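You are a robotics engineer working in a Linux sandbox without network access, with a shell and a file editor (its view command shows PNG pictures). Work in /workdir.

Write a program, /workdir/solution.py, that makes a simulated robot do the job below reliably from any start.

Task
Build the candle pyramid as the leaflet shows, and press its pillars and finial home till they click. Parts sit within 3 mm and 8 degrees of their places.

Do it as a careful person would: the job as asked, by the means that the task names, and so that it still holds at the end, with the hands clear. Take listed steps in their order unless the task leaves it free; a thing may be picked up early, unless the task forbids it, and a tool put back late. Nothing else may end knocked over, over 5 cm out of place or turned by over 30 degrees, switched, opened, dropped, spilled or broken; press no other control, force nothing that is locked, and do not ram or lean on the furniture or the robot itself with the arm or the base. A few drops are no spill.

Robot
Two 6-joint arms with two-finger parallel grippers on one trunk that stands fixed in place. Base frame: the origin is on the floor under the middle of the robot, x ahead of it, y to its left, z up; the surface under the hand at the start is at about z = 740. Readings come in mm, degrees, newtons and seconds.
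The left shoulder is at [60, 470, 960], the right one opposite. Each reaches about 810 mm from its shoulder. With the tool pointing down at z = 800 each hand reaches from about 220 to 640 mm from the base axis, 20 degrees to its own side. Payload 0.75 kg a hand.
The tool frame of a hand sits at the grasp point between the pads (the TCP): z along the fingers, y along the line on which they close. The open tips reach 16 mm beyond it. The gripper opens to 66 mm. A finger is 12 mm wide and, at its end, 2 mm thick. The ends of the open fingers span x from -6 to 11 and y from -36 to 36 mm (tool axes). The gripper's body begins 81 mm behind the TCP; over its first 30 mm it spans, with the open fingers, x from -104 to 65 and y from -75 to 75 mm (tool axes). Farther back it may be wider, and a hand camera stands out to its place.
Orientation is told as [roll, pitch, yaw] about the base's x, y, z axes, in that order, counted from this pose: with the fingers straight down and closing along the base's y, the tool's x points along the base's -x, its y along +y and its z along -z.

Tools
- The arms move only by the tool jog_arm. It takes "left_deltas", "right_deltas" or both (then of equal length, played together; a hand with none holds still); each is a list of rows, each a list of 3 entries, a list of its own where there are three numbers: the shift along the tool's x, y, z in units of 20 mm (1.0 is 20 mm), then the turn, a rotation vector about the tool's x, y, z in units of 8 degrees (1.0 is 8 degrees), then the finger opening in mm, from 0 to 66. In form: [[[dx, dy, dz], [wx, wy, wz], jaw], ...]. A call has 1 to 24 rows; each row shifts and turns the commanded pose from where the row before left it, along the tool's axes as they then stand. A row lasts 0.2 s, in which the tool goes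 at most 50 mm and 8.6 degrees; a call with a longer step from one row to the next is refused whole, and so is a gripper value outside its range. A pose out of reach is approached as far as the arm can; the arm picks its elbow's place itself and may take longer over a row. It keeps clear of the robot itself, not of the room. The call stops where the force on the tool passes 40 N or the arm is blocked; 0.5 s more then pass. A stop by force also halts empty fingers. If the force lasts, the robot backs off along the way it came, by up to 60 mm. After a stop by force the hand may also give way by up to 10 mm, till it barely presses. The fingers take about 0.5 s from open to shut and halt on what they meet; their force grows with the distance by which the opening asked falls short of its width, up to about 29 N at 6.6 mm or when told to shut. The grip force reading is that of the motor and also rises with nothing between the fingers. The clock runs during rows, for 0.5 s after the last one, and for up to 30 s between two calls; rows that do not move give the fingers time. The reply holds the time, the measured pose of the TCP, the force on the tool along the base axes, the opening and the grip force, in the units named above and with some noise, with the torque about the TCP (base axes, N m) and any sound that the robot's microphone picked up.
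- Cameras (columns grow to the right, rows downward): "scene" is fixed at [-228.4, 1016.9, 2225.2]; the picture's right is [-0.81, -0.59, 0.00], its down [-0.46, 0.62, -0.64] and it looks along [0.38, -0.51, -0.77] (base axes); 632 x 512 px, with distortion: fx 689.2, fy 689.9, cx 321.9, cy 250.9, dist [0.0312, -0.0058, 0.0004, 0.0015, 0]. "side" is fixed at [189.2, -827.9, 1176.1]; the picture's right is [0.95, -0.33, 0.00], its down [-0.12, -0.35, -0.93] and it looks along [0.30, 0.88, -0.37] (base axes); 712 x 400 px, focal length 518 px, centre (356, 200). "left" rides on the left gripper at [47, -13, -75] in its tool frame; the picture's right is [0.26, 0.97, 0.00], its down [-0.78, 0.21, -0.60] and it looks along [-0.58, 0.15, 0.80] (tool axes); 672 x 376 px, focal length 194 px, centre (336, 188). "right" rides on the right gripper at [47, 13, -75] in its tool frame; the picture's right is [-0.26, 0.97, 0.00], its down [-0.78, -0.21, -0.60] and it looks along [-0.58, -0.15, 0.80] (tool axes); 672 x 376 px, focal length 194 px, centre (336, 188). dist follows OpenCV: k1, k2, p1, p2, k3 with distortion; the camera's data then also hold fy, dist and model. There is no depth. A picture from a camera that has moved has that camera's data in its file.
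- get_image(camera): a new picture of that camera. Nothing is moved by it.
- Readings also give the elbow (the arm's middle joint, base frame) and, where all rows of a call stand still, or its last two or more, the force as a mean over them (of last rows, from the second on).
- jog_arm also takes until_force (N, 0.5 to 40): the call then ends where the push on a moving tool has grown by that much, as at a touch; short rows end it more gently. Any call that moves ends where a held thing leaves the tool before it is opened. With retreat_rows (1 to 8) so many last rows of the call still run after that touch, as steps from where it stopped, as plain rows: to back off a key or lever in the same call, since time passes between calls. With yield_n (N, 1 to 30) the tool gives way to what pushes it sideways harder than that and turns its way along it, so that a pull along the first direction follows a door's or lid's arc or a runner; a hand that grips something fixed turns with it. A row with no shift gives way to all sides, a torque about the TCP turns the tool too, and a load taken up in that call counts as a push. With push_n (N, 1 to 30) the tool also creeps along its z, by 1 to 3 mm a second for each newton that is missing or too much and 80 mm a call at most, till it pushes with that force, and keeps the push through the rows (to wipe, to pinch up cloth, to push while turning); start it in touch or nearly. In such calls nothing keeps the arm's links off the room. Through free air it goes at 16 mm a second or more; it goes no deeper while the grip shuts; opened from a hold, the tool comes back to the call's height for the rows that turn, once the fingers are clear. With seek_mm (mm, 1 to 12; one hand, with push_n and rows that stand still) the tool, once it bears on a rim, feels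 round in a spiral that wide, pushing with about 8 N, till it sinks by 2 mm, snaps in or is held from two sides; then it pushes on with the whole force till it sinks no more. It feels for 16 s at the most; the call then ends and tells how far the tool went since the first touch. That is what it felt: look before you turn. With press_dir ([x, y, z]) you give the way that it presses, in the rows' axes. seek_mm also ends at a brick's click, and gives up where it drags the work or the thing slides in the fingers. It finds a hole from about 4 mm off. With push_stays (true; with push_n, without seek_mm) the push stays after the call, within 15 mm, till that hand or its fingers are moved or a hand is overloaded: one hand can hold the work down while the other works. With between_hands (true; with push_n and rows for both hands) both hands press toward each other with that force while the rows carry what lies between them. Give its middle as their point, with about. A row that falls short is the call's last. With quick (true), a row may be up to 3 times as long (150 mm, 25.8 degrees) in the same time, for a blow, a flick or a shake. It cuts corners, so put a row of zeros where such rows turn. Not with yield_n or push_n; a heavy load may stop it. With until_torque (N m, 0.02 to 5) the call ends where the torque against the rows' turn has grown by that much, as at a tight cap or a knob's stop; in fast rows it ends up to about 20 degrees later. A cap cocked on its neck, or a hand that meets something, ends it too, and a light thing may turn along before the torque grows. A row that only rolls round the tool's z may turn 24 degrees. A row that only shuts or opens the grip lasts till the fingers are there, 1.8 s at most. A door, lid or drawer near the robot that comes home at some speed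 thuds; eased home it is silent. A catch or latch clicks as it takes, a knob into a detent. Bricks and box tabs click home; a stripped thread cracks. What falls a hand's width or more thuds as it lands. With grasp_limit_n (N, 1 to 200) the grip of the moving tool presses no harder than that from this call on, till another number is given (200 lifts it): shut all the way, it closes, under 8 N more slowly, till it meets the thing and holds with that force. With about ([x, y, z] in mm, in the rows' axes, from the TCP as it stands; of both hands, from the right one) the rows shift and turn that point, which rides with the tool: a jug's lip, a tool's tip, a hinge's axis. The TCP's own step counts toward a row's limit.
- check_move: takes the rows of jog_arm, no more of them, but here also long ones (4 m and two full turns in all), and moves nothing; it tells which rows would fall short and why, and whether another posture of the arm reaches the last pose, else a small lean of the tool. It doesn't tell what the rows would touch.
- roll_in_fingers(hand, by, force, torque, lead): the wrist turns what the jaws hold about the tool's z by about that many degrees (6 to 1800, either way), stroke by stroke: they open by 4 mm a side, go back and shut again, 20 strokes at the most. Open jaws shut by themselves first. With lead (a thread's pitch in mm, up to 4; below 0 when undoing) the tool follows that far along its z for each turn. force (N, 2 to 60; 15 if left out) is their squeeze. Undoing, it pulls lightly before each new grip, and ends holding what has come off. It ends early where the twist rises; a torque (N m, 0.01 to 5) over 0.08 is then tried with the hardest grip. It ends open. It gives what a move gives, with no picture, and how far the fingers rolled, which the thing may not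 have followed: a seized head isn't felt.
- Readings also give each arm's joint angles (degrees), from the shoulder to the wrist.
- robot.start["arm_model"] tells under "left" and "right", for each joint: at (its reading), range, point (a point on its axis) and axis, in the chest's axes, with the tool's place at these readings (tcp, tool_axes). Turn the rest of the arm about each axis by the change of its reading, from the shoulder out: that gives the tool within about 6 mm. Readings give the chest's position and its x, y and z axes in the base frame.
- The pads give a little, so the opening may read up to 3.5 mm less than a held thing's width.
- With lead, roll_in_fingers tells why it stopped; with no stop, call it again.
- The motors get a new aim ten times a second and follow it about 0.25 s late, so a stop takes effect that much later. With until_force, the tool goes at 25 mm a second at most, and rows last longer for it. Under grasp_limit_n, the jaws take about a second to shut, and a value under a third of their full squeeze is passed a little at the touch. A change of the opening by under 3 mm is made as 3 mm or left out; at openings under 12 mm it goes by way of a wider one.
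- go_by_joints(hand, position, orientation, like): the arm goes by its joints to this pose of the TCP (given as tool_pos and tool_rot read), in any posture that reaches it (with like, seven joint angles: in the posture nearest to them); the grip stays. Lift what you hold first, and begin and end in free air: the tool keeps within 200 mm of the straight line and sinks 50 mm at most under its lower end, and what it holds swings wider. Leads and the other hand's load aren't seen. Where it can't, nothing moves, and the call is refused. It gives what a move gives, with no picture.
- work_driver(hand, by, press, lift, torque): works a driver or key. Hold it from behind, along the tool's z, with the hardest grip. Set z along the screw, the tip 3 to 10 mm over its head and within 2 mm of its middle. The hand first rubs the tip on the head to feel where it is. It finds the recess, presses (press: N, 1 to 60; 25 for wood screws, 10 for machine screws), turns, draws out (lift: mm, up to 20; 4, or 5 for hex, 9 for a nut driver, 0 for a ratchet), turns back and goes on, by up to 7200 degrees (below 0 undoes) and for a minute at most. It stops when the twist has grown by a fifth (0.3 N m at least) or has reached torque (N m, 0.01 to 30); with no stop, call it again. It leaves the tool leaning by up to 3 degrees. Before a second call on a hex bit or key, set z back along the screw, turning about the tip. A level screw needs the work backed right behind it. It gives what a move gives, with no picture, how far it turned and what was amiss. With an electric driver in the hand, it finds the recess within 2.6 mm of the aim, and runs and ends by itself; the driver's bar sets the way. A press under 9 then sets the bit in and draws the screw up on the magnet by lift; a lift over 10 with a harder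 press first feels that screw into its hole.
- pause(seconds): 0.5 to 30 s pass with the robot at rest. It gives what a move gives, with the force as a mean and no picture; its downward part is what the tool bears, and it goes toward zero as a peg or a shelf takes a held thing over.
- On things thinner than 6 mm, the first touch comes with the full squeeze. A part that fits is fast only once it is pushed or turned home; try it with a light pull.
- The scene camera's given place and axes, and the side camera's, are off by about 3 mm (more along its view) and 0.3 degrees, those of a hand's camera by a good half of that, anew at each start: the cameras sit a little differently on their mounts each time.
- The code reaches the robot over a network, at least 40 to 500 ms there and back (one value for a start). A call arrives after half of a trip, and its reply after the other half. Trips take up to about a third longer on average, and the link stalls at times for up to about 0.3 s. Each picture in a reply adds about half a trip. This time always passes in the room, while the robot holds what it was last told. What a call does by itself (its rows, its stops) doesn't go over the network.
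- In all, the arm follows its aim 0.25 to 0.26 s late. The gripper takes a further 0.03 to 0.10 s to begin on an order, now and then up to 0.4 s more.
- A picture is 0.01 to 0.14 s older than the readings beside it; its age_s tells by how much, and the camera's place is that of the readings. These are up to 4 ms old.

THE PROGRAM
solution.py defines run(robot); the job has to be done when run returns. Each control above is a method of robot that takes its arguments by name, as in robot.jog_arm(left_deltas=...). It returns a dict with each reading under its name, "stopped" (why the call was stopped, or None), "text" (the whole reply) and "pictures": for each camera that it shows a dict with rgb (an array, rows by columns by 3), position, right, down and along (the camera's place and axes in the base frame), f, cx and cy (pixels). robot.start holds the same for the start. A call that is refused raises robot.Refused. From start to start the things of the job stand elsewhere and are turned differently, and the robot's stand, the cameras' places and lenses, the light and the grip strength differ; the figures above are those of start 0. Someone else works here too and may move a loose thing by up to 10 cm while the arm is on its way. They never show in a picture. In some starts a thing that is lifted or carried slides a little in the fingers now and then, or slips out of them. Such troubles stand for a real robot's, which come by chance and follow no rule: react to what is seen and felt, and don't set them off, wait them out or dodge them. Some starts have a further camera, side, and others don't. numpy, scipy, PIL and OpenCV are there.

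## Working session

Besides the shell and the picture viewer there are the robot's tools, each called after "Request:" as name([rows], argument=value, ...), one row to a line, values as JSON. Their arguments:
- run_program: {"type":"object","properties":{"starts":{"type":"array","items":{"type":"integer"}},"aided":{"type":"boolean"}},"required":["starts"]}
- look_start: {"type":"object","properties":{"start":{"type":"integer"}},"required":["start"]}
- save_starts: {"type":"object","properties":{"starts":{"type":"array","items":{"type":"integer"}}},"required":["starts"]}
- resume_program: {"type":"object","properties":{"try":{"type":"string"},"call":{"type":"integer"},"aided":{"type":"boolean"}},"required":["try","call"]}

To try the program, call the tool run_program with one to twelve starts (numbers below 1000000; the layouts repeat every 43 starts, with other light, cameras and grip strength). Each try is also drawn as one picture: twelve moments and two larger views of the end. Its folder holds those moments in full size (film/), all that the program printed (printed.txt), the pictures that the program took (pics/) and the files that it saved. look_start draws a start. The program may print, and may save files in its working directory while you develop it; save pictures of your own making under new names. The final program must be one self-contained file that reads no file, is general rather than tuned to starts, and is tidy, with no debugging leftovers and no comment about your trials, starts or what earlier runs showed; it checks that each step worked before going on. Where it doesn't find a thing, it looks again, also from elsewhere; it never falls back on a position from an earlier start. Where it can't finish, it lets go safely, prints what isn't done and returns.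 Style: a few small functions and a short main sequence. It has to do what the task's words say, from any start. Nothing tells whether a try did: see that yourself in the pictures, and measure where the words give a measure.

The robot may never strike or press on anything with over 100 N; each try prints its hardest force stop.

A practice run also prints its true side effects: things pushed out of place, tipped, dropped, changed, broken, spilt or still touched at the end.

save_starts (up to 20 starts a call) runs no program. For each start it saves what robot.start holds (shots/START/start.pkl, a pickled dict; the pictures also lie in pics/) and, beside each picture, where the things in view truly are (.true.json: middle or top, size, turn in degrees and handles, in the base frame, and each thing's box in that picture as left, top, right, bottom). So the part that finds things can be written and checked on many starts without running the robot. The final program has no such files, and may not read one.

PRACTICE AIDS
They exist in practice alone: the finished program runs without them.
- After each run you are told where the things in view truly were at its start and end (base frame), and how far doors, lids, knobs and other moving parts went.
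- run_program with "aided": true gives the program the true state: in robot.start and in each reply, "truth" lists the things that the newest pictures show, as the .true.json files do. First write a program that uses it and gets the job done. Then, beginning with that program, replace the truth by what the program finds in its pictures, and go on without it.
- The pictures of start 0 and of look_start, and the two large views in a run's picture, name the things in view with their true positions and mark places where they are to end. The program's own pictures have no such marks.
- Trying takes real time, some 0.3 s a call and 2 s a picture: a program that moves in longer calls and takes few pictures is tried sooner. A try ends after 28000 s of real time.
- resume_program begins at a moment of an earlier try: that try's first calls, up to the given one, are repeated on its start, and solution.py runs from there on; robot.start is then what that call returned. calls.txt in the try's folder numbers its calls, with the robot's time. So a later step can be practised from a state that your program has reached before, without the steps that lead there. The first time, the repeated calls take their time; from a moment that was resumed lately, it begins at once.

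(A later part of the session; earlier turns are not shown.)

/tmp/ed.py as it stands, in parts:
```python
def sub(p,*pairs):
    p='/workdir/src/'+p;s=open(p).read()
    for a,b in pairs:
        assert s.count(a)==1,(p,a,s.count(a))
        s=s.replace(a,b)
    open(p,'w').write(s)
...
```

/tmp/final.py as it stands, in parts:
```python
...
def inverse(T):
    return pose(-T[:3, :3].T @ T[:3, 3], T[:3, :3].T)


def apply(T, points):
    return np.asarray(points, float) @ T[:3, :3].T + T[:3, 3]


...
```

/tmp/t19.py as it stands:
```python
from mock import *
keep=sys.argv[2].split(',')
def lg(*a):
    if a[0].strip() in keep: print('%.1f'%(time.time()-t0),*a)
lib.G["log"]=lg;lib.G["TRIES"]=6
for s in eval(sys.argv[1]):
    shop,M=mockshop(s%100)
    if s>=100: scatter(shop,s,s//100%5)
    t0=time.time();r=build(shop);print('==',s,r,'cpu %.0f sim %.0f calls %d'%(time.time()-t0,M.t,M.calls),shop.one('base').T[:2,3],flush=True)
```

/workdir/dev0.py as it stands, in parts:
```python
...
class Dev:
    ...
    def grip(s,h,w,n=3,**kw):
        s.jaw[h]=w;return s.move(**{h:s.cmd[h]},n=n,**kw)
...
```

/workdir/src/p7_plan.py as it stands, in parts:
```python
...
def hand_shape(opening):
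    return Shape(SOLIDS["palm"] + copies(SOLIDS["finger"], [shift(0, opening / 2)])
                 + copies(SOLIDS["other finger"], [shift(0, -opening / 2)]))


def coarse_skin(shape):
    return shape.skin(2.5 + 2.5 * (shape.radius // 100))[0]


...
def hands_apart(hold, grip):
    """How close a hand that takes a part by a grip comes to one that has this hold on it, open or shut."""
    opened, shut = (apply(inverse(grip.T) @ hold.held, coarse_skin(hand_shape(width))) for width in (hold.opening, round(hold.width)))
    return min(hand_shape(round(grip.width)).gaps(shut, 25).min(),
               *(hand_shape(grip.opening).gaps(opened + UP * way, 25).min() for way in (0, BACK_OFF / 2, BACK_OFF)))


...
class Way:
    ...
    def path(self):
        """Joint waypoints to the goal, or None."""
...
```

```bash
cd /workdir; sed -n '/^class Node/,/^# -* arms/p' /tmp/final.py | cut -c1-170
```

```text
class Node:
    """A pose that is kept relative to a parent node (None: the base frame)."""

    def __init__(self, local, parent=None):
        self.local, self.parent, self.slot = local, parent, None

    @property
    def T(self):
        return self.parent.T @ self.local if self.parent else self.local

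    def lineage(self):
        return [self] + (self.parent.lineage() if self.parent else [])

    def spread(self):
        """The step in base axes that each of the node's six unknowns causes."""
        return np.kron(np.eye(2), self.T[:3, :3])

    def correct(self, step):
        self.local = self.local @ nudged(np.eye(4), step)


class Body(Node):
    """A thing with a shape."""

    def __init__(self, kind, local, parent=None):
        super().__init__(local, parent)
        self.kind, self.shape = kind, SHAPES[kind]
        self.seat, self.clicked = None, False

    @property
    def middle(self):
        return apply(self.T, self.shape.middle)


def lever(offset):
    """Turns a step about one point into the same step about a point at this offset."""
    M = np.eye(6)
    M[:3, 3:] = np.radians(np.cross(offset, np.eye(3)))
    return M


class Belief:
    """The joint uncertainty of all estimated poses: the covariance of a Kalman filter."""

    def __init__(self):
        self.nodes, self.P = [], np.zeros((0, 0))

    def reset(self, node, sigma, frame=None):
        """Forget what is known of a node's pose on its parent, but for these spreads."""
        if node not in self.nodes:
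            node.slot = slice(len(self.P), len(self.P) + 6)
            self.nodes.append(node)
            self.P = np.pad(self.P, (0, 6))
        self.P[node.slot] = self.P[:, node.slot] = 0
        self.loosen(node, sigma, frame)
        return node

    def loosen(self, node, sigma, frame=None):
        """Add uncertainty (mm and degrees) along and about the axes of a frame, by default the node's own."""
        A = np.eye(6)
        if frame is not None:
            relative = inverse(node.T) @ frame
            A = lever(-relative[:3, 3]) @ np.kron(np.eye(2), relative[:3, :3])
        self.P[node.slot, node.slot] += A * np.square(sigma) @ A.T

    def attach(self, body, parent, T, sigma, frame=None):
        body.parent, body.local = parent, inverse(parent.T) @ T if parent else T
        return self.reset(body, sigma, frame)

    def fade(self, node, kept, sigma):
        """Let a node's pose drift back toward its parent's, keeping this share of the difference."""
        node.local = nudged(np.eye(4), kept * step_between(np.eye(4), node.local))
        self.P[node.slot] *= kept
        self.P[:, node.slot] *= kept
        self.loosen(node, np.multiply(sigma, math.sqrt(1 - kept ** 2)))

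    def sensitivity(self, node, point):
        """The node's step about a point per unit of each unknown."""
        G = np.zeros((6, len(self.P)))
        for link in node.lineage():
            if link.slot:
                G[:, link.slot] = lever(point - link.T[:3, 3]) @ link.spread()
        return G

    def correct(self, step):
        for node in self.nodes:
            node.correct(step[node.slot])

    def measure(self, row, miss, sigma):
        """Correct the belief by one measured value, which changes with the unknowns as this row tells."""
        gain = self.P @ row / (row @ self.P @ row + sigma ** 2)
        self.P -= np.outer(gain, row @ self.P)
        self.correct(gain * miss)

    def save(self):
        return self.P.copy(), [vars(node).copy() for node in self.nodes]

    def restore(self, saved):
        self.P = saved[0].copy()
        for node, fields in zip(self.nodes, saved[1]):
            vars(node).update(fields)


# ---------------------------------------------------------------- pictures

SAMPLE_GAP = 2.5
LIT_TABLE = np.array([175, 185, 162])
TABLE_MIDDLE, TABLE_REACH = (510, 0), (280, 660)
SEARCH = np.arange(-8.0, 8.1, 0.5)
# Colour class, mean of colour_features and root of its inverse covariance.
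COLOURS = [
    (TABLE, (4.72, -0.06, -0.22), ((4.4, 0, 0), (1.9, 33.8, 0), (-16.3, 0.5, 17.7))),
    (TABLE, (5.18, -0.05, -0.13), ((8.8, 0, 0), (-7.2, 45.1, 0), (-12.7, -7.8, 30))),
    (BOARD, (3.35, 0.47, -0.5), ((3.3, 0, 0), (4.4, 8.6, 0), (3.6, 1.2, 7.3))),
    (BOARD, (3.98, 0.45, -0.43), ((3.5, 0, 0), (6.6, 21.9, 0), (4.4, 9.4, 14.3))),
    (BOARD, (4.3, 0.46, -0.47), ((6.6, 0, 0), (5.8, 23.2, 0), (-0.9, 11.9, 14))),
    (WOOD, (4.21, 0.39, -0.75), ((4.2, 0, 0), (5.4, 15.7, 0), (0.7, 5.3, 7.4))),
    (WOOD, (4.83, 0.24, -0.63), ((7, 0, 0), (16.5, 21, 0), (-1.5, 10.3, 8.2))),
    (WOOD, (5.23, 0.09, -0.4), ((9.9, 0, 0), (1.9, 37.8, 0), (-6, 7.7, 12.2))),
    (BLADE, (4.94, 0.16, -0.5), ((7.7, 0, 0), (14.6, 33, 0), (-7.5, 13.9, 10))),
    (BLADE, (5.3, 0.06, -0.26), ((10.2, 0, 0), (0.1, 46.4, 0), (-6.8, 6, 17.9))),
    (BLADE, (5.38, 0.04, -0.12), ((10.2, 0, 0), (0.1, 46.4, 0), (-6.8, 6, 17.9))),
    (WHITE, (4.5, 0.18, -0.29), ((4.9, 0, 0), (7.1, 18.5, 0), (-8.5, 11.7, 18.6))),
    (WHITE, (5.09, 0.08, -0.16), ((8, 0, 0), (10.2, 33.4, 0), (-13.9, 14.9, 15.3))),
    (WHITE, (5.38, 0.02, -0.04), ((10.1, 0, 0), (-0.7, 41.3, 0), (-8.4, 6.8, 28.3))),
    (RED, (3.48, 0.96, -0.56), ((4.4, 0, 0), (2, 4, 0), (2.7, -2.9, 3.8))),
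    (RED, (3.87, 1.44, -0.29), ((3.7, 0, 0), (2.7, 4, 0), (-4, -3.3, 13.1))),
    (RED, (4.5, 1.07, -0.22), ((7.1, 0, 0), (5.3, 4.3, 0), (-3.5, 14.4, 14.9))),
    (GREEN, (3.79, -0.41, -0.7), ((3.3, 0, 0), (0.5, 8.8, 0), (-1.1, -3.3, 9.7))),
    (GREEN, (3.87, -0.67, -0.81), ((4.8, 0, 0), (2, 12.5, 0), (1.3, -9.3, 15.9))),
    (BRASS, (3.8, 0.51, -1.23), ((3.7, 0, 0), (2.1, 3.3, 0), (-1.2, -0.9, 5))),
    (BRASS, (4.15, 0.41, -1.24), ((4.6, 0, 0), (9, 7.6, 0), (1.4, 1.1, 2.8))),
    (BRASS, (4.61, 0.29, -1.15), ((7.4, 0, 0), (13.1, 16.8, 0), (-1.9, 4.2, 2.4))),
    (HOLE, (3.49, 0.56, -0.95), ((4, 0, 0), (4.7, 7.8, 0), (2.6, 0.7, 2))),
    (HOLE, (4.27, 0.28, -0.68), ((4.1, 0, 0), (13.5, 11.1, 0), (-0.2, 3.4, 3))),
    (BLACK, (3.31, 0.11, -0.21), ((3.9, 0, 0), (0.2, 23.2, 0), (4.2, 2.8, 18.2))),
    (BLACK, (3.74, 0.1, -0.18), ((2.1, 0, 0), (13, 21.6, 0), (-7.2, 6.5, 18.6))),
]
LIGHTNESS = np.array([5.06, 3.94, 5.09, 5.21, 5.27, 4.27, 3.84, 4.67, 3.40, 3.06, 5.00])
PIXEL_OFFSET = 0.5


def colour_features(rgb):
    r, g, b = np.moveaxis(np.log(rgb + 10.0), -1, 0)
    return np.stack([(r + g + b) / 3, r - g, b - g], -1)


def colour_table():
    """For 64 levels of red, green and blue: how well each colour class explains them (0 to 1)."""
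    features = colour_features(np.moveaxis(np.mgrid[2:256:4, 2:256:4, 2:256:4], 0, -1).reshape(-1, 3))
    fit = np.zeros((len(features), BLACK + 1), np.float32)
    for colour, mean, root in COLOURS:
        z = (features - mean) @ np.array(root)
        fit[:, colour] += abs(np.linalg.det(root)) * (1 + (z * z).sum(1) / 6) ** -4.5
    return (fit / (fit.max(1, keepdims=True) + 0.01)) ** 0.7


def lenient_table():
    """The colour table for the two sides of an edge: wood may shine, and holes and the room may have any colour."""
    fit = np.c_[COLOUR_FIT, np.full(len(COLOUR_FIT), 0.55, np.float32)]
    fit[:, HOLE] = np.maximum(fit[:, HOLE], 0.5)
    for colour, like, share in ((BLADE, WHITE, 0.6), (WOOD, BLADE, 0.7), (ROOM, TABLE, 1)):
        fit[:, colour] = np.maximum(fit[:, colour], share * fit[:, like])
    return fit


COLOUR_FIT = colour_table()
LENIENT_FIT = lenient_table()


def table_gain(pictures):
    """The colour gain that gives the lit table, which fills most of the work area, its usual colour."""
    spots, samples = np.mgrid[280:680:6, -600:600:6, TABLE_Z:TABLE_Z + 1].reshape(3, -1).T, []
    for view in map(View, pictures):
        uv = view.project(spots)
        u, v = uv[view.inside(uv) & (np.linalg.norm(spots - view.T[:3, 3], axis=1) < 450)].astype(int).T
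        samples.append(view.rgb[v, u])
    rgb = np.vstack(samples)
    rgb = rgb[colour_features(rgb)[:, 0] > 4.5]
    chroma = colour_features(rgb)[:, 1:]
    table = rgb[np.linalg.norm(chroma - np.median(chroma, 0), axis=1) < 0.08]
    low, high = np.percentile(table.sum(1), (50, 85))
    return LIT_TABLE / np.median(table[(table.sum(1) >= low) & (table.sum(1) <= high)], 0)


def camera_pose(picture):
    axes = np.array([picture[k] for k in ("right", "down", "along")]).T
    return pose(picture["position"], Rotation.from_matrix(axes).as_matrix())


class View:
    """One picture of a hand camera, and the camera's pose."""

    def __init__(self, picture, gain=1.0):
        self.rgb = picture["rgb"].astype(np.float32) * np.float32(gain)
        self.f, self.centre = picture["f"], np.array([picture["cx"], picture["cy"]]) - PIXEL_OFFSET
        self.size = np.array(self.rgb.shape[1::-1])
        self.T = camera_pose(picture)
        level = np.minimum(cv2.GaussianBlur(self.rgb, (0, 0), 0.6), 255).astype(np.int32) // 4
        self.code = (level[..., 0] * 64 + level[..., 1]) * 64 + level[..., 2]

    def pixels(self, points):
        """Pixels of points in the camera's frame."""
        return self.centre + self.f * points[..., :2] / np.maximum(points[..., 2:], 1.0)

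    def project(self, points):
        return self.pixels(apply(inverse(self.T), points))

    def rays(self, uv):
        return np.c_[(uv - self.centre) / self.f, np.ones(len(uv))] @ self.T[:3, :3].T

    def inside(self, uv, margin=2):
        return ((uv > margin) & (uv < self.size - 1 - margin)).all(-1)

    def agreement(self, uv, colour, lenient=False):
        """How well the pixels at uv show these colours (0 to 1)."""
        u, v = (np.clip(uv[..., k] + 0.5, 0, self.size[k] - 1).astype(int) for k in (0, 1))
        return (LENIENT_FIT if lenient else COLOUR_FIT)[self.code[v, u], colour]

    def cast(self, uv, bodies):
        """What the model shows at these pixels: depth, body index (-1: none), colour and normal."""
        rays = self.rays(uv)
        depth = np.where(rays[:, 2] < -0.01, (TABLE_Z - 0.3 - self.T[2, 3]) / np.minimum(rays[:, 2], -0.01), 1e5)
        owner, colour, normal = np.full(len(uv), -1), np.full(len(uv), TABLE), np.tile(UP, (len(uv), 1))
        for i, body in enumerate(bodies):
            corners = apply(inverse(self.T) @ body.T, body.shape.corners)
            box = self.pixels(corners)
            low, high = box.min(1), box.max(1)
            behind = corners[..., 2].min(1) < 1
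            low[behind], high[behind] = -1e9, 1e9
            near = np.flatnonzero(((uv > low.min(0)) & (uv < high.max(0))).all(1))
            if not len(near):
                continue
            origin, local = apply(inverse(body.T), self.T[:3, 3]), rays[near] @ body.T[:3, :3]
            u, v = uv[near].T
            within = (u > low[:, :1]) & (u < high[:, :1]) & (v > low[:, 1:]) & (v < high[:, 1:])
            for k in np.flatnonzero(within.any(1)):
                t, n = body.shape.cast(origin, local[within[k]], k)
                index = near[within[k]]
                closer = t < depth[index]
                index = index[closer]
                depth[index], owner[index], colour[index] = t[closer], i, body.shape.colours[k]
                normal[index] = n[closer] @ body.T[:3, :3].T
        return depth, owner, colour, normal

    def paint(self, bodies):
        """A quick picture of the colours that the model expects."""
        canvas = np.full(self.code.shape, TABLE, np.uint8)
        solids = [(colour, apply(body.T, rings.reshape(-1, 3))) for body in bodies for colour, rings in body.shape.solids]
        for colour, points in sorted(solids, key=lambda solid: solid[1][:, 2].max()):
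            points = apply(inverse(self.T), points)
            if points[:, 2].max() > 5:
                hull = cv2.convexHull(np.clip(self.pixels(points) * 4, -1e5, 1e5).astype(np.int32))
                cv2.fillConvexPoly(canvas, hull, int(colour), shift=2)
        return canvas

    def outline(self, body):
        """Evenly spaced points on a body's silhouette and creases, with their directions (camera frame)."""
        T = inverse(self.T) @ body.T
        a, b, first, second = np.moveaxis(body.shape.edges, 1, 0)
        eye = inverse(T)[:3, 3] - a
        front = np.c_[(eye * first).sum(1), (eye * second).sum(1)] > 0
        index = np.flatnonzero((front[:, 0] != front[:, 1]) | (front[:, 0] & body.shape.sharp))
        a, b = apply(T, a[index]), apply(T, b[index])
        pieces = np.ceil(np.linalg.norm(b - a, axis=1) / 10 + 1e-9).astype(int)
        edge = np.repeat(np.arange(len(index)), pieces)
        start = (np.arange(len(edge)) - (np.cumsum(pieces) - pieces)[edge]) / pieces[edge]
        p, q = (a[edge] + (b - a)[edge] * s[:, None] for s in (start, start + 1 / pieces[edge]))
        seen = (np.minimum(p[:, 2], q[:, 2]) > 15) & (self.inside(self.pixels(p)) | self.inside(self.pixels(q)))
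        ends = np.r_[0, np.cumsum(np.linalg.norm(self.pixels(q) - self.pixels(p), axis=1) * seen)]
        at = np.arange(SAMPLE_GAP / 2, ends[-1], SAMPLE_GAP)
        piece = np.searchsorted(ends, at) - 1
        edge = edge[piece]
        along = start[piece] + (at - ends[piece]) / np.diff(ends)[piece] / pieces[edge]
        return a[edge] + (b - a)[edge] * along[:, None], unit(b - a)[edge]


class Edges:
    """The edges of some bodies that the model expects to be visible in a view."""

    def __init__(self, view, bodies, wanted):
        outlines = [view.outline(bodies[i]) for i in wanted]
        self.body = np.repeat(wanted, [len(o[0]) for o in outlines])
        points, tangents = (np.concatenate(column) for column in zip(*outlines))
        self.uv, self.depth, self.points = view.pixels(points), points[:, 2], apply(view.T, points)
        self.across = unit((view.pixels(points + 0.1 * tangents) - self.uv)[:, ::-1] * [1, -1])
        self.keep(view.inside(self.uv, 4) & (view.cast(self.uv, bodies)[0] > self.depth - 0.4))
        sides = np.concatenate([self.uv - 0.9 * self.across, self.uv + 0.9 * self.across])
        depth, owner, colour, normal = view.cast(sides, bodies)
        ground = view.T[:2, 3] + view.rays(sides)[:, :2] * depth[:, None]
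        colour[(owner < 0) & (np.abs(ground - TABLE_MIDDLE) > TABLE_REACH).any(1)] = ROOM
        owner, colour, normal = (x.reshape(2, len(self.uv), *x.shape[1:]) for x in (owner, colour, normal))
        self.colour, self.owner, self.lit = colour.T, owner.T, normal[1, :, 2] - normal[0, :, 2]
        crease = ((normal[0] * normal[1]).sum(1) < 0.6) & (colour[0] != BLACK)
        self.keep(((colour[0] != colour[1]) | crease) & (self.owner == self.body[:, None]).any(1))
        finger = np.array([body.kind.endswith("finger") for body in bodies] + [False])
        self.keep(finger[self.body] | ~finger[self.owner].any(1))

    def keep(self, mask):
        self.__dict__ = {name: value[mask] for name, value in vars(self).items()}

    def evidence(self, view, scale=1.0):
        """For each edge and each offset across it: how much the picture looks like this edge there."""
        scale = np.reshape(scale, (-1, 1))
        across = (scale * self.across)[:, None]
        uv = (self.uv[:, None] + SEARCH[:, None] * across).astype(np.float32)
        along = (0.8 * across[..., ::-1] * [1, -1]).astype(np.float32)
        line = sum(cv2.remap(view.rgb, uv + k * along, None, cv2.INTER_CUBIC, borderMode=cv2.BORDER_REPLICATE)
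                   for k in (-1, 0, 1)) / 3
        change = line[:, 3:] + line[:, 2:-1] - line[:, 1:-2] - line[:, :-3]
        slope = np.linalg.norm(change, axis=2) / 3
        left, peak, right = slope[:, :-2], slope[:, 1:-1], slope[:, 2:]
        is_peak = (peak >= left) & (peak > right)
        offset = SEARCH[2:-3] + 0.25 + 0.25 * (left - right) / np.minimum(left - 2 * peak + right, -1e-6) * is_peak
        contrast = peak / (line[:, 2:-3].mean(2) + 50)
        strength = is_peak * contrast ** 2 / (contrast ** 2 + 0.1 ** 2)
        for side, sign in enumerate((-1, 1)):
            beside = self.uv[:, None] + (offset + 1.4 * sign)[..., None] * across
            strength *= 0.06 + view.agreement(beside, self.colour[:, side, None], lenient=True)
        same = self.colour[:, 0] == self.colour[:, 1]
        brighter = np.where(same, np.tanh(3 * self.lit), np.tanh(4 * np.diff(LIGHTNESS[self.colour])[:, 0]))
        brighter *= (self.colour != ROOM).all(1)
        agrees = brighter[:, None] * change[:, 1:-1].sum(2) / (3 ** 1.5 * peak + 1e-6)
        return offset * scale, strength * np.clip(0.8 + agrees, 0.05, 1) * np.where(same, 0.6, 1)[:, None]

    def pull(self, view):
        """Pixels by which each edge moves across itself per mm that its point moves in the base frame."""
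        tilt = -(self.across * (self.uv - view.centre)).sum(1) / view.f
        return view.f / self.depth[:, None] * np.c_[self.across, tilt] @ view.T[:3, :3].T

    def jacobian(self, view, centre):
        """Pixels per mm and degree of a step of the edges' body about this centre."""
        pull = self.pull(view)
        return np.c_[pull, np.cross(self.points - centre, pull) * np.pi / 180]


def soft_match(offset, strength, expected, sigma):
    """The likeliest miss of each edge from its expected offset, and the trust in it."""
    miss = offset - expected[:, None]
    weight = strength * np.exp(-0.5 * (miss / np.reshape(sigma, (-1, 1))) ** 2)
    total = weight.sum(1)
    return (weight * miss).sum(1) / (total + 1e-9), total / (total + 0.15)


# ---------------------------------------------------------------- arms
```

```bash
cd /workdir; export OMP_NUM_THREADS=1 OPENBLAS_NUM_THREADS=1; python3 - <<'E'
import sys;sys.path.insert(0,'/tmp')
from ed import *
sub('p7_plan.py',('''    opened, shut = (apply(inverse(grip.T) @ hold.held, coarse_skin(hand_shape(width))) for width in (hold.opening, round(hold.width)))
''','''    opened, shut = (apply(inverse(grip.T) @ hold.held, coarse_skin(hand_shape(width)))
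                    for width in (hold.opening, round(hold.width)))
'''))
E
python3 build.py solution.py; python3 /tmp/chk.py solution.py; grep -n "log(\|dev_\|DEV\|open(" solution.py | head; cd /tmp; time python3 t19.py "[3]" "TROUBLE,rotor,handier,meeting" | tail -8; cp -r /workdir/src /tmp/src_026
```

```text
unused globals ['run']
unused methods []
unread attrs {'__dict__'}
2635 lines 129557 bytes; long lines []
longest functions [(23, 'survey'), (24, 'look_across'), (25, 'cast'), (26, 'hand_over'), (26, 'put_in'), (29, 'guesses'), (31, 'refine'), (37, 'thread')]
409:    r, g, b = np.moveaxis(np.log(rgb + 10.0), -1, 0)
== 3 None cpu 30 sim 642 calls 306 [359.99  29.98]
real	0m31.060s
user	0m30.864s
sys	0m0.173s
```

Request:
run_program(starts=[466,467,468,469,470,471,472,473,474,475,476,477])

```text
start 466: the program ran to its end; ended at 842 s after 619 calls; force stops 0; side effects: none; picture: runs/026_start466/film.png
truly, at the start (base frame, mm): pyramid base middle [511.0, 23.0, 755.0], turned -97.0 degrees; turntable middle [378.0, -162.0, 769.0], turned 64.0 degrees; wooden fir middle [442.0, -262.0, 776.0], turned 89.0 degrees; toadstool middle [375.0, -396.0, 770.0], turned -144.0 degrees; snowman middle [523.0, -316.0, 774.0], turned 1.0 degrees; pyramid candle middle [507.0, -195.0, 782.0], turned -101.0 degrees; pyramid candle middle [494.0, -255.0, 782.0], turned -101.0 degrees; pyramid candle middle [482.0, -316.0, 782.0], turned -101.0 degrees; pyramid candle middle [470.0, -377.0, 782.0], turned -101.0 degrees; brass spindle middle [550.0, -397.0, 817.0], turned -101.0 degrees; yoke middle [531.0, 261.0, 761.0], turned 2.0 degrees; rotor hub middle [317.0, 210.0, 760.0], turned 119.0 degrees; vane middle [347.0, 359.0, 766.0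], turned -88.0 degrees; vane middle [395.0, 361.0, 766.0], turned -88.0 degrees; vane middle [443.0, 363.0, 766.0], turned -88.0 degrees; vane middle [491.0, 365.0, 766.0], turned -88.0 degrees
truly, at the end (base frame, mm): pyramid base middle [369.0, 28.0, 755.0], turned -71.0 degrees; turntable middle [369.0, 28.0, 777.0], turned 25.0 degrees; wooden fir middle [342.0, 13.0, 807.0], turned 86.0 degrees; toadstool middle [396.0, 13.0, 800.0], turned -153.0 degrees; snowman middle [369.0, 59.0, 804.0], turned 75.0 degrees; pyramid candle middle [410.0, 95.0, 790.0], turned -123.0 degrees; pyramid candle middle [442.0, 0.0, 790.0], turned -89.0 degrees; pyramid candle middle [328.0, -39.0, 790.0], turned -90.0 degrees; pyramid candle middle [296.0, 56.0, 790.0], turned -92.0 degrees; brass spindle middle [369.0, 29.0, 846.0], turned -69.0 degrees; yoke middle [369.0, 29.0, 875.0], turned -71.0 degrees; rotor hub middle [370.0, 29.0, 914.0], turned -152.0 degrees; vane middle [319.0, 61.0, 923.0], turned 148.0 degrees; vane middle [317.0, 1.0, 923.0], turned -152.0 degrees; vane middle [372.0, 89.0, 923.0], turned 88.0 degrees; vane middle [423.0, 58.0, 923.0], turned 28.0 degrees
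The pyramid is built.

start 467: the program ran to its end; ended at 1522 s after 1040 calls; force stops 0; side effects: none; picture: runs/026_start467/film.png
truly, at the start (base frame, mm): pyramid base middle [573.0, 4.0, 755.0], turned -96.0 degrees; turntable middle [348.0, -185.0, 760.0], turned -119.0 degrees; wooden fir middle [356.0, -361.0, 768.0], turned 131.0 degrees; toadstool middle [455.0, -428.0, 762.0], turned 167.0 degrees; snowman middle [591.0, -424.0, 766.0], turned -164.0 degrees; pyramid candle middle [545.0, -190.0, 782.0], turned -90.0 degrees; pyramid candle middle [545.0, -252.0, 782.0], turned -90.0 degrees; pyramid candle middle [545.0, -314.0, 782.0], turned -90.0 degrees; pyramid candle middle [545.0, -376.0, 782.0], turned -90.0 degrees; brass spindle middle [627.0, -380.0, 817.0], turned -90.0 degrees; yoke middle [570.0, 265.0, 761.0], turned 0.0 degrees; rotor hub middle [374.0, 202.0, 762.0], turned 138.0 degrees; vane middle [390.0, 370.0, 766.0], turned -90.0 degrees; vane middle [438.0, 370.0, 766.0], turned -90.0 degrees; vane middle [486.0, 370.0, 766.0], turned -90.0 degrees; vane middle [534.0, 370.0, 766.0], turned -90.0 degrees
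truly, at the end (base frame, mm): pyramid base middle [422.0, 10.0, 755.0], turned -64.0 degrees; turntable middle [422.0, 10.0, 777.0], turned 111.0 degrees; wooden fir middle [440.0, 35.0, 807.0], turned -135.0 degrees; toadstool middle [392.0, 12.0, 801.0], turned 154.0 degrees; snowman middle [436.0, -18.0, 804.0], turned -150.0 degrees; pyramid candle middle [498.0, -9.0, 790.0], turned -46.0 degrees; pyramid candle middle [347.0, 28.0, 790.0], turned -83.0 degrees; pyramid candle middle [390.0, -61.0, 790.0], turned -57.0 degrees; pyramid candle middle [455.0, 81.0, 790.0], turned -79.0 degrees; brass spindle middle [423.0, 10.0, 846.0], turned 173.0 degrees; yoke middle [423.0, 10.0, 875.0], turned -64.0 degrees; rotor hub middle [423.0, 9.0, 914.0], turned -178.0 degrees; vane middle [456.0, -42.0, 922.0], turned -58.0 degrees; vane middle [395.0, -44.0, 923.0], turned -118.0 degrees; vane middle [484.0, 11.0, 923.0], turned 2.0 degrees; vane middle [392.0, 60.0, 924.0], turned 122.0 degrees
Setback with turntable 1: it doesn't go in.
Setback with yoke 1: it doesn't go in.
Setback with vane 6: it isn't where it was.
Setback with vane 6: out of reach.
Setback with vane 6: it didn't stay where it was put.
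The pyramid is built.

start 468: the program ran to its end; ended at 1065 s after 744 calls; force stops 1, the hardest at 40 N; side effects: none; picture: runs/026_start468/film.png
truly, at the start (base frame, mm): pyramid base middle [555.0, -49.0, 755.0], turned -110.0 degrees; turntable middle [404.0, -251.0, 769.0], turned 54.0 degrees; wooden fir middle [368.0, -376.0, 776.0], turned 47.0 degrees; toadstool middle [364.0, -572.0, 750.0], turned -172.0 degrees; snowman middle [451.0, -346.0, 774.0], turned 26.0 degrees; pyramid candle middle [539.0, -239.0, 782.0], turned -92.0 degrees; pyramid candle middle [537.0, -301.0, 782.0], turned -92.0 degrees; pyramid candle middle [534.0, -363.0, 782.0], turned -92.0 degrees; pyramid candle middle [531.0, -425.0, 782.0], turned -92.0 degrees; brass spindle middle [613.0, -432.0, 817.0], turned -92.0 degrees; yoke middle [569.0, 204.0, 761.0], turned -7.0 degrees; rotor hub middle [376.0, 145.0, 762.0], turned -55.0 degrees; vane middle [403.0, 329.0, 766.0], turned -97.0 degrees; vane middle [450.0, 324.0, 766.0], turned -97.0 degrees; vane middle [498.0, 318.0, 766.0], turned -97.0 degrees; vane middle [546.0, 313.0, 766.0], turned -97.0 degrees
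truly, at the end (base frame, mm): pyramid base middle [409.0, -28.0, 755.0], turned -67.0 degrees; turntable middle [409.0, -28.0, 777.0], turned -2.0 degrees; wooden fir middle [426.0, -54.0, 806.0], turned -4.0 degrees; toadstool middle [423.0, -1.0, 801.0], turned 144.0 degrees; snowman middle [379.0, -30.0, 804.0], turned -3.0 degrees; pyramid candle middle [445.0, 41.0, 790.0], turned -110.0 degrees; pyramid candle middle [484.0, -50.0, 790.0], turned -108.0 degrees; pyramid candle middle [334.0, -6.0, 790.0], turned -64.0 degrees; pyramid candle middle [374.0, -98.0, 790.0], turned -56.0 degrees; brass spindle middle [409.0, -29.0, 846.0], turned -53.0 degrees; yoke middle [409.0, -29.0, 875.0], turned -67.0 degrees; rotor hub middle [410.0, -29.0, 914.0], turned 172.0 degrees; vane middle [447.0, 19.0, 923.0], turned 52.0 degrees; vane middle [434.0, -85.0, 922.0], turned -68.0 degrees; vane middle [351.0, -21.0, 924.0], turned 172.0 degrees; vane middle [470.0, -37.0, 922.0], turned -8.0 degrees
Setback with the click of finial 1: it didn't click.
The pyramid is built.

start 469: the program ran to its end; ended at 1093 s after 718 calls; force stops 0; side effects: none; picture: runs/026_start469/film.png
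truly, at the start (base frame, mm): pyramid base middle [517.0, 1.0, 755.0], turned -83.0 degrees; turntable middle [382.0, -203.0, 769.0], turned -33.0 degrees; wooden fir middle [335.0, -310.0, 776.0], turned -101.0 degrees; toadstool middle [403.0, -334.0, 770.0], turned -70.0 degrees; snowman middle [451.0, -330.0, 774.0], turned -90.0 degrees; pyramid candle middle [517.0, -195.0, 782.0], turned -90.0 degrees; pyramid candle middle [517.0, -257.0, 782.0], turned -90.0 degrees; pyramid candle middle [516.0, -319.0, 782.0], turned -90.0 degrees; pyramid candle middle [516.0, -381.0, 782.0], turned -90.0 degrees; brass spindle middle [598.0, -385.0, 817.0], turned -90.0 degrees; yoke middle [532.0, 279.0, 761.0], turned -2.0 degrees; rotor hub middle [358.0, 197.0, 762.0], turned 116.0 degrees; vane middle [321.0, 384.0, 754.0], turned -57.0 degrees; vane middle [404.0, 389.0, 766.0], turned -92.0 degrees; vane middle [452.0, 388.0, 766.0], turned -92.0 degrees; vane middle [500.0, 386.0, 766.0], turned -92.0 degrees
truly, at the end (base frame, mm): pyramid base middle [369.0, 6.0, 755.0], turned -64.0 degrees; turntable middle [369.0, 6.0, 777.0], turned 37.0 degrees; wooden fir middle [399.0, -3.0, 806.0], turned -171.0 degrees; toadstool middle [363.0, 37.0, 801.0], turned 41.0 degrees; snowman middle [346.0, -14.0, 804.0], turned -37.0 degrees; pyramid candle middle [401.0, 77.0, 790.0], turned -112.0 degrees; pyramid candle middle [337.0, -65.0, 790.0], turned -54.0 degrees; pyramid candle middle [445.0, -13.0, 790.0], turned 7.0 degrees; pyramid candle middle [294.0, 25.0, 790.0], turned -6.0 degrees; brass spindle middle [369.0, 6.0, 846.0], turned -51.0 degrees; yoke middle [369.0, 6.0, 875.0], turned -64.0 degrees; rotor hub middle [369.0, 5.0, 914.0], turned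 170.0 degrees; vane middle [349.0, 62.0, 923.0], turned 110.0 degrees; vane middle [408.0, 51.0, 923.0], turned 50.0 degrees; vane middle [428.0, -6.0, 923.0], turned -10.0 degrees; vane middle [310.0, 16.0, 923.0], turned 170.0 degrees
Setback with the base: it didn't stay where it was put.
Setback with snowman 1: it didn't stay in its place.
Setback with vane 6: the hands can't meet.
The pyramid is built.

start 470: the program ran to its end; ended at 1228 s after 779 calls; force stops 0; side effects: none; picture: runs/026_start470/film.png
truly, at the start (base frame, mm): pyramid base middle [515.0, -11.0, 755.0], turned 83.0 degrees; turntable middle [317.0, -159.0, 769.0], turned 50.0 degrees; wooden fir middle [612.0, -230.0, 768.0], turned -167.0 degrees; toadstool middle [444.0, -394.0, 770.0], turned 76.0 degrees; snowman middle [395.0, -350.0, 774.0], turned -113.0 degrees; pyramid candle middle [495.0, -190.0, 782.0], turned -90.0 degrees; pyramid candle middle [495.0, -252.0, 782.0], turned -90.0 degrees; pyramid candle middle [495.0, -314.0, 782.0], turned -90.0 degrees; pyramid candle middle [495.0, -376.0, 782.0], turned -90.0 degrees; brass spindle middle [577.0, -380.0, 817.0], turned -90.0 degrees; yoke middle [520.0, 265.0, 761.0], turned 0.0 degrees; rotor hub middle [600.0, 203.0, 762.0], turned 113.0 degrees; vane middle [340.0, 370.0, 766.0], turned -90.0 degrees; vane middle [388.0, 370.0, 766.0], turned -90.0 degrees; vane middle [436.0, 370.0, 766.0], turned -90.0 degrees; vane middle [484.0, 370.0, 766.0], turned -90.0 degrees
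truly, at the end (base frame, mm): pyramid base middle [360.0, 21.0, 755.0], turned 119.0 degrees; turntable middle [360.0, 21.0, 777.0], turned 121.0 degrees; wooden fir middle [329.0, 17.0, 807.0], turned 48.0 degrees; toadstool middle [378.0, -5.0, 800.0], turned 166.0 degrees; snowman middle [372.0, 49.0, 804.0], turned -16.0 degrees; pyramid candle middle [388.0, 93.0, 790.0], turned -28.0 degrees; pyramid candle middle [436.0, 6.0, 790.0], turned -16.0 degrees; pyramid candle middle [283.0, 35.0, 790.0], turned 5.0 degrees; pyramid candle middle [331.0, -52.0, 790.0], turned -78.0 degrees; brass spindle middle [360.0, 20.0, 846.0], turned -51.0 degrees; yoke middle [360.0, 20.0, 875.0], turned -61.0 degrees; rotor hub middle [361.0, 19.0, 914.0], turned 52.0 degrees; vane middle [301.0, 28.0, 924.0], turned 172.0 degrees; vane middle [420.0, 11.0, 923.0], turned -8.0 degrees; vane middle [383.0, -37.0, 922.0], turned -68.0 degrees; vane middle [323.0, -28.0, 923.0], turned -128.0 degrees
Setback with the base: it didn't stay where it was put.
Setback with fir 1: the fingers are held up.
Setback with fir 1: it didn't stay where it was put.
Setback with spindle 1: its place has moved.
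The pyramid is built.

start 471: the program ran to its end; ended at 994 s after 615 calls; force stops 0; side effects: none; picture: runs/026_start471/film.png
truly, at the start (base frame, mm): pyramid base middle [508.0, -50.0, 755.0], turned -100.0 degrees; turntable middle [383.0, -288.0, 769.0], turned -91.0 degrees; wooden fir middle [372.0, -195.0, 768.0], turned -25.0 degrees; toadstool middle [415.0, -466.0, 770.0], turned -156.0 degrees; snowman middle [404.0, -399.0, 774.0], turned -80.0 degrees; pyramid candle middle [504.0, -256.0, 782.0], turned -91.0 degrees; pyramid candle middle [503.0, -318.0, 782.0], turned -91.0 degrees; pyramid candle middle [501.0, -380.0, 782.0], turned -91.0 degrees; pyramid candle middle [500.0, -442.0, 782.0], turned -91.0 degrees; brass spindle middle [582.0, -447.0, 817.0], turned -91.0 degrees; yoke middle [525.0, 210.0, 761.0], turned 2.0 degrees; rotor hub middle [318.0, 207.0, 762.0], turned -67.0 degrees; vane middle [342.0, 310.0, 766.0], turned -88.0 degrees; vane middle [390.0, 312.0, 766.0], turned -88.0 degrees; vane middle [438.0, 313.0, 766.0], turned -88.0 degrees; vane middle [486.0, 314.0, 766.0], turned -88.0 degrees
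truly, at the end (base frame, mm): pyramid base middle [362.0, 3.0, 755.0], turned -58.0 degrees; turntable middle [362.0, 4.0, 777.0], turned -15.0 degrees; wooden fir middle [382.0, 27.0, 806.0], turned 39.0 degrees; toadstool middle [332.0, 9.0, 800.0], turned -33.0 degrees; snowman middle [373.0, -25.0, 804.0], turned 69.0 degrees; pyramid candle middle [387.0, 78.0, 790.0], turned -19.0 degrees; pyramid candle middle [439.0, -8.0, 790.0], turned -27.0 degrees; pyramid candle middle [337.0, -71.0, 790.0], turned -14.0 degrees; pyramid candle middle [285.0, 14.0, 790.0], turned 6.0 degrees; brass spindle middle [362.0, 4.0, 846.0], turned -25.0 degrees; yoke middle [362.0, 4.0, 875.0], turned -58.0 degrees; rotor hub middle [362.0, 4.0, 914.0], turned -37.0 degrees; vane middle [314.0, 40.0, 923.0], turned 143.0 degrees; vane middle [418.0, 28.0, 923.0], turned 23.0 degrees; vane middle [355.0, -55.0, 923.0], turned -97.0 degrees; vane middle [410.0, -32.0, 923.0], turned -37.0 degrees
Setback with the base: it didn't stay where it was put.
The pyramid is built.

start 472: the program ran to its end; ended at 914 s after 580 calls; force stops 0; side effects: none; picture: runs/026_start472/film.png
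truly, at the start (base frame, mm): pyramid base middle [505.0, 10.0, 755.0], turned -92.0 degrees; turntable middle [315.0, -181.0, 769.0], turned -58.0 degrees; wooden fir middle [344.0, -298.0, 776.0], turned 28.0 degrees; toadstool middle [534.0, -317.0, 770.0], turned 165.0 degrees; snowman middle [449.0, -358.0, 774.0], turned 120.0 degrees; pyramid candle middle [495.0, -190.0, 782.0], turned -90.0 degrees; pyramid candle middle [495.0, -252.0, 782.0], turned -90.0 degrees; pyramid candle middle [495.0, -314.0, 782.0], turned -90.0 degrees; pyramid candle middle [495.0, -376.0, 782.0], turned -90.0 degrees; brass spindle middle [577.0, -380.0, 817.0], turned -90.0 degrees; yoke middle [531.0, 279.0, 761.0], turned -7.0 degrees; rotor hub middle [363.0, 197.0, 760.0], turned 111.0 degrees; vane middle [365.0, 405.0, 766.0], turned -97.0 degrees; vane middle [412.0, 399.0, 766.0], turned -97.0 degrees; vane middle [460.0, 393.0, 766.0], turned -97.0 degrees; vane middle [508.0, 388.0, 766.0], turned -97.0 degrees
truly, at the end (base frame, mm): pyramid base middle [364.0, 18.0, 755.0], turned -70.0 degrees; turntable middle [364.0, 18.0, 777.0], turned 15.0 degrees; wooden fir middle [388.0, -2.0, 806.0], turned 116.0 degrees; toadstool middle [370.0, 48.0, 801.0], turned -139.0 degrees; snowman middle [335.0, 8.0, 804.0], turned -129.0 degrees; pyramid candle middle [404.0, 85.0, 790.0], turned -103.0 degrees; pyramid candle middle [438.0, -9.0, 790.0], turned -13.0 degrees; pyramid candle middle [291.0, 45.0, 790.0], turned -89.0 degrees; pyramid candle middle [325.0, -49.0, 790.0], turned -10.0 degrees; brass spindle middle [364.0, 17.0, 846.0], turned -22.0 degrees; yoke middle [364.0, 17.0, 875.0], turned -70.0 degrees; rotor hub middle [365.0, 16.0, 914.0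], turned 157.0 degrees; vane middle [357.0, 76.0, 924.0], turned 97.0 degrees; vane middle [420.0, -7.0, 923.0], turned -22.0 degrees; vane middle [309.0, 39.0, 924.0], turned 157.0 degrees; vane middle [412.0, 53.0, 923.0], turned 38.0 degrees
The pyramid is built.

start 473: the program ran to its end; ended at 1508 s after 789 calls; force stops 0; side effects: none; picture: runs/026_start473/film.png
truly, at the start (base frame, mm): pyramid base middle [573.0, 43.0, 755.0], turned -97.0 degrees; turntable middle [372.0, -150.0, 769.0], turned -159.0 degrees; wooden fir middle [365.0, -357.0, 776.0], turned 69.0 degrees; toadstool middle [455.0, -331.0, 770.0], turned 171.0 degrees; snowman middle [430.0, -274.0, 774.0], turned 49.0 degrees; pyramid candle middle [524.0, -136.0, 782.0], turned -86.0 degrees; pyramid candle middle [529.0, -198.0, 782.0], turned -86.0 degrees; pyramid candle middle [534.0, -260.0, 782.0], turned -86.0 degrees; pyramid candle middle [539.0, -322.0, 782.0], turned -86.0 degrees; brass spindle middle [621.0, -319.0, 817.0], turned -86.0 degrees; yoke middle [571.0, 318.0, 761.0], turned -2.0 degrees; rotor hub middle [385.0, 286.0, 762.0], turned -110.0 degrees; vane middle [396.0, 431.0, 766.0], turned -92.0 degrees; vane middle [444.0, 429.0, 766.0], turned -92.0 degrees; vane middle [491.0, 427.0, 766.0], turned -92.0 degrees; vane middle [539.0, 425.0, 766.0], turned -92.0 degrees
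truly, at the end (base frame, mm): pyramid base middle [410.0, 51.0, 755.0], turned -59.0 degrees; turntable middle [410.0, 51.0, 777.0], turned -110.0 degrees; wooden fir middle [432.0, 30.0, 806.0], turned 16.0 degrees; toadstool middle [418.0, 81.0, 800.0], turned -67.0 degrees; snowman middle [380.0, 44.0, 804.0], turned 137.0 degrees; pyramid candle middle [333.0, 64.0, 790.0], turned -60.0 degrees; pyramid candle middle [384.0, -22.0, 790.0], turned 1.0 degrees; pyramid candle middle [487.0, 39.0, 790.0], turned -28.0 degrees; pyramid candle middle [436.0, 125.0, 790.0], turned -4.0 degrees; brass spindle middle [410.0, 52.0, 846.0], turned -34.0 degrees; yoke middle [410.0, 52.0, 875.0], turned -59.0 degrees; rotor hub middle [411.0, 52.0, 914.0], turned -83.0 degrees; vane middle [459.0, 89.0, 923.0], turned 37.0 degrees; vane middle [404.0, 112.0, 923.0], turned 97.0 degrees; vane middle [363.0, 16.0, 924.0], turned -143.0 degrees; vane middle [467.0, 29.0, 923.0], turned -23.0 degrees
Setback with vane 6: the hands can't meet.
Setback with vane 6: it didn't stay where it was put.
Setback with vane 6: the fingers are held up.
The pyramid is built.

start 474: the program ran to its end; ended at 1323 s after 764 calls; force stops 1, the hardest at 41 N; side effects: none; picture: runs/026_start474/film.png
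truly, at the start (base frame, mm): pyramid base middle [573.0, -31.0, 755.0], turned -4.0 degrees; turntable middle [424.0, -242.0, 769.0], turned 117.0 degrees; wooden fir middle [353.0, -369.0, 768.0], turned -66.0 degrees; toadstool middle [520.0, -458.0, 770.0], turned 27.0 degrees; snowman middle [530.0, -395.0, 774.0], turned -170.0 degrees; pyramid candle middle [561.0, -255.0, 782.0], turned -89.0 degrees; pyramid candle middle [562.0, -317.0, 782.0], turned -89.0 degrees; pyramid candle middle [563.0, -379.0, 782.0], turned -89.0 degrees; pyramid candle middle [564.0, -441.0, 782.0], turned -89.0 degrees; brass spindle middle [646.0, -444.0, 817.0], turned -89.0 degrees; yoke middle [570.0, 215.0, 761.0], turned 0.0 degrees; rotor hub middle [409.0, 130.0, 762.0], turned 97.0 degrees; vane middle [338.0, 382.0, 749.0], turned -152.0 degrees; vane middle [438.0, 320.0, 766.0], turned -90.0 degrees; vane middle [486.0, 320.0, 766.0], turned -90.0 degrees; vane middle [534.0, 320.0, 766.0], turned -90.0 degrees
truly, at the end (base frame, mm): pyramid base middle [414.0, -36.0, 755.0], turned -35.0 degrees; turntable middle [414.0, -36.0, 777.0], turned 82.0 degrees; wooden fir middle [441.0, -23.0, 807.0], turned 35.0 degrees; toadstool middle [388.0, -19.0, 800.0], turned 41.0 degrees; snowman middle [412.0, -67.0, 804.0], turned -112.0 degrees; pyramid candle middle [408.0, 42.0, 790.0], turned -31.0 degrees; pyramid candle middle [489.0, -16.0, 790.0], turned -86.0 degrees; pyramid candle middle [419.0, -114.0, 790.0], turned -53.0 degrees; pyramid candle middle [338.0, -56.0, 790.0], turned -29.0 degrees; brass spindle middle [413.0, -36.0, 846.0], turned -44.0 degrees; yoke middle [414.0, -36.0, 875.0], turned -36.0 degrees; rotor hub middle [413.0, -36.0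, 914.0], turned 118.0 degrees; vane middle [384.0, 17.0, 923.0], turned 118.0 degrees; vane middle [445.0, 15.0, 923.0], turned 58.0 degrees; vane middle [441.0, -89.0, 923.0], turned -62.0 degrees; vane middle [473.0, -38.0, 923.0], turned -2.0 degrees
Setback with the base: it isn't where it was.
Setback with the click of finial 1: it didn't click.
The pyramid is built.

start 475: the program ran to its end; ended at 1094 s after 656 calls; force stops 0; side effects: pyramid vane on the floor; picture: runs/026_start475/film.png
truly, at the start (base frame, mm): pyramid base middle [543.0, 75.0, 755.0], turned -23.0 degrees; turntable middle [380.0, -142.0, 769.0], turned -23.0 degrees; wooden fir middle [356.0, -335.0, 768.0], turned 35.0 degrees; toadstool middle [483.0, -321.0, 770.0], turned 107.0 degrees; snowman middle [592.0, -232.0, 774.0], turned -176.0 degrees; pyramid candle middle [545.0, -140.0, 782.0], turned -90.0 degrees; pyramid candle middle [545.0, -202.0, 782.0], turned -90.0 degrees; pyramid candle middle [545.0, -264.0, 782.0], turned -90.0 degrees; pyramid candle middle [545.0, -326.0, 782.0], turned -90.0 degrees; brass spindle middle [627.0, -330.0, 817.0], turned -90.0 degrees; yoke middle [575.0, 328.0, 761.0], turned 2.0 degrees; rotor hub middle [357.0, 321.0, 760.0], turned -29.0 degrees; vane middle [392.0, 428.0, 766.0], turned -88.0 degrees; vane middle [440.0, 429.0, 766.0], turned -88.0 degrees; vane middle [488.0, 431.0, 766.0], turned -88.0 degrees; vane middle [536.0, 432.0, 766.0], turned -88.0 degrees
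truly, at the end (base frame, mm): pyramid base middle [405.0, 59.0, 755.0], turned -38.0 degrees; turntable middle [405.0, 59.0, 777.0], turned 60.0 degrees; wooden fir middle [392.0, 31.0, 807.0], turned -7.0 degrees; toadstool middle [436.0, 62.0, 800.0], turned 81.0 degrees; snowman middle [387.0, 84.0, 804.0], turned -86.0 degrees; pyramid candle middle [328.0, 43.0, 790.0], turned -52.0 degrees; pyramid candle middle [407.0, -19.0, 790.0], turned -76.0 degrees; pyramid candle middle [481.0, 75.0, 790.0], turned -107.0 degrees; pyramid candle middle [403.0, 137.0, 790.0], turned -112.0 degrees; brass spindle middle [405.0, 59.0, 846.0], turned -58.0 degrees; yoke middle [405.0, 59.0, 875.0], turned -38.0 degrees; rotor hub middle [406.0, 58.0, 914.0], turned 41.0 degrees; vane middle [394.0, 117.0, 924.0], turned 101.0 degrees; vane middle [451.0, 98.0, 923.0], turned 41.0 degrees; vane middle [417.0, -1.0, 922.0], turned -79.0 degrees; vane middle [361.0, 19.0, 923.0], turned -139.0 degrees
Setback with the base: it isn't where it was.
Setback with turntable 1: stopped in row 4 (right hand): the held thing left the tool; the commanded pose is now the measured one.
Setback with vane 6: stopped in row 22 (left hand): the held thing left the tool; the commanded pose is now the measured one.
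Not done: vane 6, and what comes after.

start 476: the program ran to its end; ended at 898 s after 661 calls; force stops 0; side effects: none; picture: runs/026_start476/film.png
truly, at the start (base frame, mm): pyramid base middle [490.0, 29.0, 755.0], turned 85.0 degrees; turntable middle [332.0, -176.0, 769.0], turned -116.0 degrees; wooden fir middle [419.0, -202.0, 776.0], turned 175.0 degrees; toadstool middle [430.0, -322.0, 770.0], turned 31.0 degrees; snowman middle [373.0, -301.0, 774.0], turned -26.0 degrees; pyramid candle middle [494.0, -139.0, 782.0], turned -92.0 degrees; pyramid candle middle [492.0, -201.0, 782.0], turned -92.0 degrees; pyramid candle middle [490.0, -262.0, 782.0], turned -92.0 degrees; pyramid candle middle [488.0, -324.0, 782.0], turned -92.0 degrees; brass spindle middle [570.0, -331.0, 817.0], turned -92.0 degrees; yoke middle [523.0, 319.0, 761.0], turned -2.0 degrees; rotor hub middle [366.0, 329.0, 762.0], turned -145.0 degrees; vane middle [356.0, 452.0, 754.0], turned -17.0 degrees; vane middle [602.0, 246.0, 751.0], turned 63.0 degrees; vane middle [443.0, 427.0, 766.0], turned -92.0 degrees; vane middle [491.0, 425.0, 766.0], turned -92.0 degrees
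truly, at the end (base frame, mm): pyramid base middle [350.0, 30.0, 755.0], turned 119.0 degrees; turntable middle [349.0, 30.0, 777.0], turned -65.0 degrees; wooden fir middle [334.0, 3.0, 807.0], turned -111.0 degrees; toadstool middle [380.0, 30.0, 800.0], turned 106.0 degrees; snowman middle [334.0, 57.0, 804.0], turned 76.0 degrees; pyramid candle middle [427.0, 15.0, 790.0], turned -37.0 degrees; pyramid candle middle [273.0, 45.0, 790.0], turned -4.0 degrees; pyramid candle middle [378.0, 103.0, 790.0], turned -18.0 degrees; pyramid candle middle [321.0, -43.0, 790.0], turned -47.0 degrees; brass spindle middle [350.0, 30.0, 846.0], turned -51.0 degrees; yoke middle [350.0, 30.0, 875.0], turned -61.0 degrees; rotor hub middle [350.0, 30.0, 914.0], turned 131.0 degrees; vane middle [291.0, 18.0, 923.0], turned -169.0 degrees; vane middle [370.0, 86.0, 923.0], turned 71.0 degrees; vane middle [409.0, 41.0, 923.0], turned 11.0 degrees; vane middle [311.0, 75.0, 923.0], turned 131.0 degrees
Setback with the base: it isn't where it was.
The pyramid is built.

start 477: the program ran to its end; ended at 949 s after 649 calls; force stops 0; side effects: none; picture: runs/026_start477/film.png
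truly, at the start (base frame, mm): pyramid base middle [486.0, 120.0, 755.0], turned -105.0 degrees; turntable middle [325.0, -98.0, 769.0], turned 134.0 degrees; wooden fir middle [305.0, -213.0, 768.0], turned 100.0 degrees; toadstool middle [366.0, -250.0, 770.0], turned -161.0 degrees; snowman middle [518.0, -325.0, 766.0], turned 130.0 degrees; pyramid candle middle [495.0, -90.0, 782.0], turned -90.0 degrees; pyramid candle middle [495.0, -152.0, 782.0], turned -90.0 degrees; pyramid candle middle [495.0, -214.0, 782.0], turned -90.0 degrees; pyramid candle middle [495.0, -276.0, 782.0], turned -90.0 degrees; brass spindle middle [577.0, -280.0, 817.0], turned -90.0 degrees; yoke middle [522.0, 375.0, 761.0], turned 0.0 degrees; rotor hub middle [334.0, 328.0, 762.0], turned 75.0 degrees; vane middle [305.0, 487.0, 752.0], turned -98.0 degrees; vane middle [391.0, 481.0, 766.0], turned -90.0 degrees; vane middle [439.0, 481.0, 766.0], turned -90.0 degrees; vane middle [487.0, 480.0, 766.0], turned -90.0 degrees
truly, at the end (base frame, mm): pyramid base middle [356.0, 88.0, 755.0], turned -40.0 degrees; turntable middle [356.0, 88.0, 777.0], turned -156.0 degrees; wooden fir middle [329.0, 104.0, 807.0], turned 45.0 degrees; toadstool middle [356.0, 57.0, 800.0], turned -71.0 degrees; snowman middle [383.0, 103.0, 804.0], turned 133.0 degrees; pyramid candle middle [356.0, 10.0, 790.0], turned -75.0 degrees; pyramid candle middle [279.0, 74.0, 790.0], turned -39.0 degrees; pyramid candle middle [433.0, 102.0, 790.0], turned -7.0 degrees; pyramid candle middle [356.0, 166.0, 790.0], turned 26.0 degrees; brass spindle middle [356.0, 87.0, 846.0], turned -35.0 degrees; yoke middle [356.0, 87.0, 875.0], turned -40.0 degrees; rotor hub middle [356.0, 86.0, 914.0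], turned 42.0 degrees; vane middle [298.0, 105.0, 923.0], turned 162.0 degrees; vane middle [401.0, 126.0, 924.0], turned 42.0 degrees; vane middle [368.0, 27.0, 922.0], turned -78.0 degrees; vane middle [310.0, 46.0, 922.0], turned -138.0 degrees
The pyramid is built.
```

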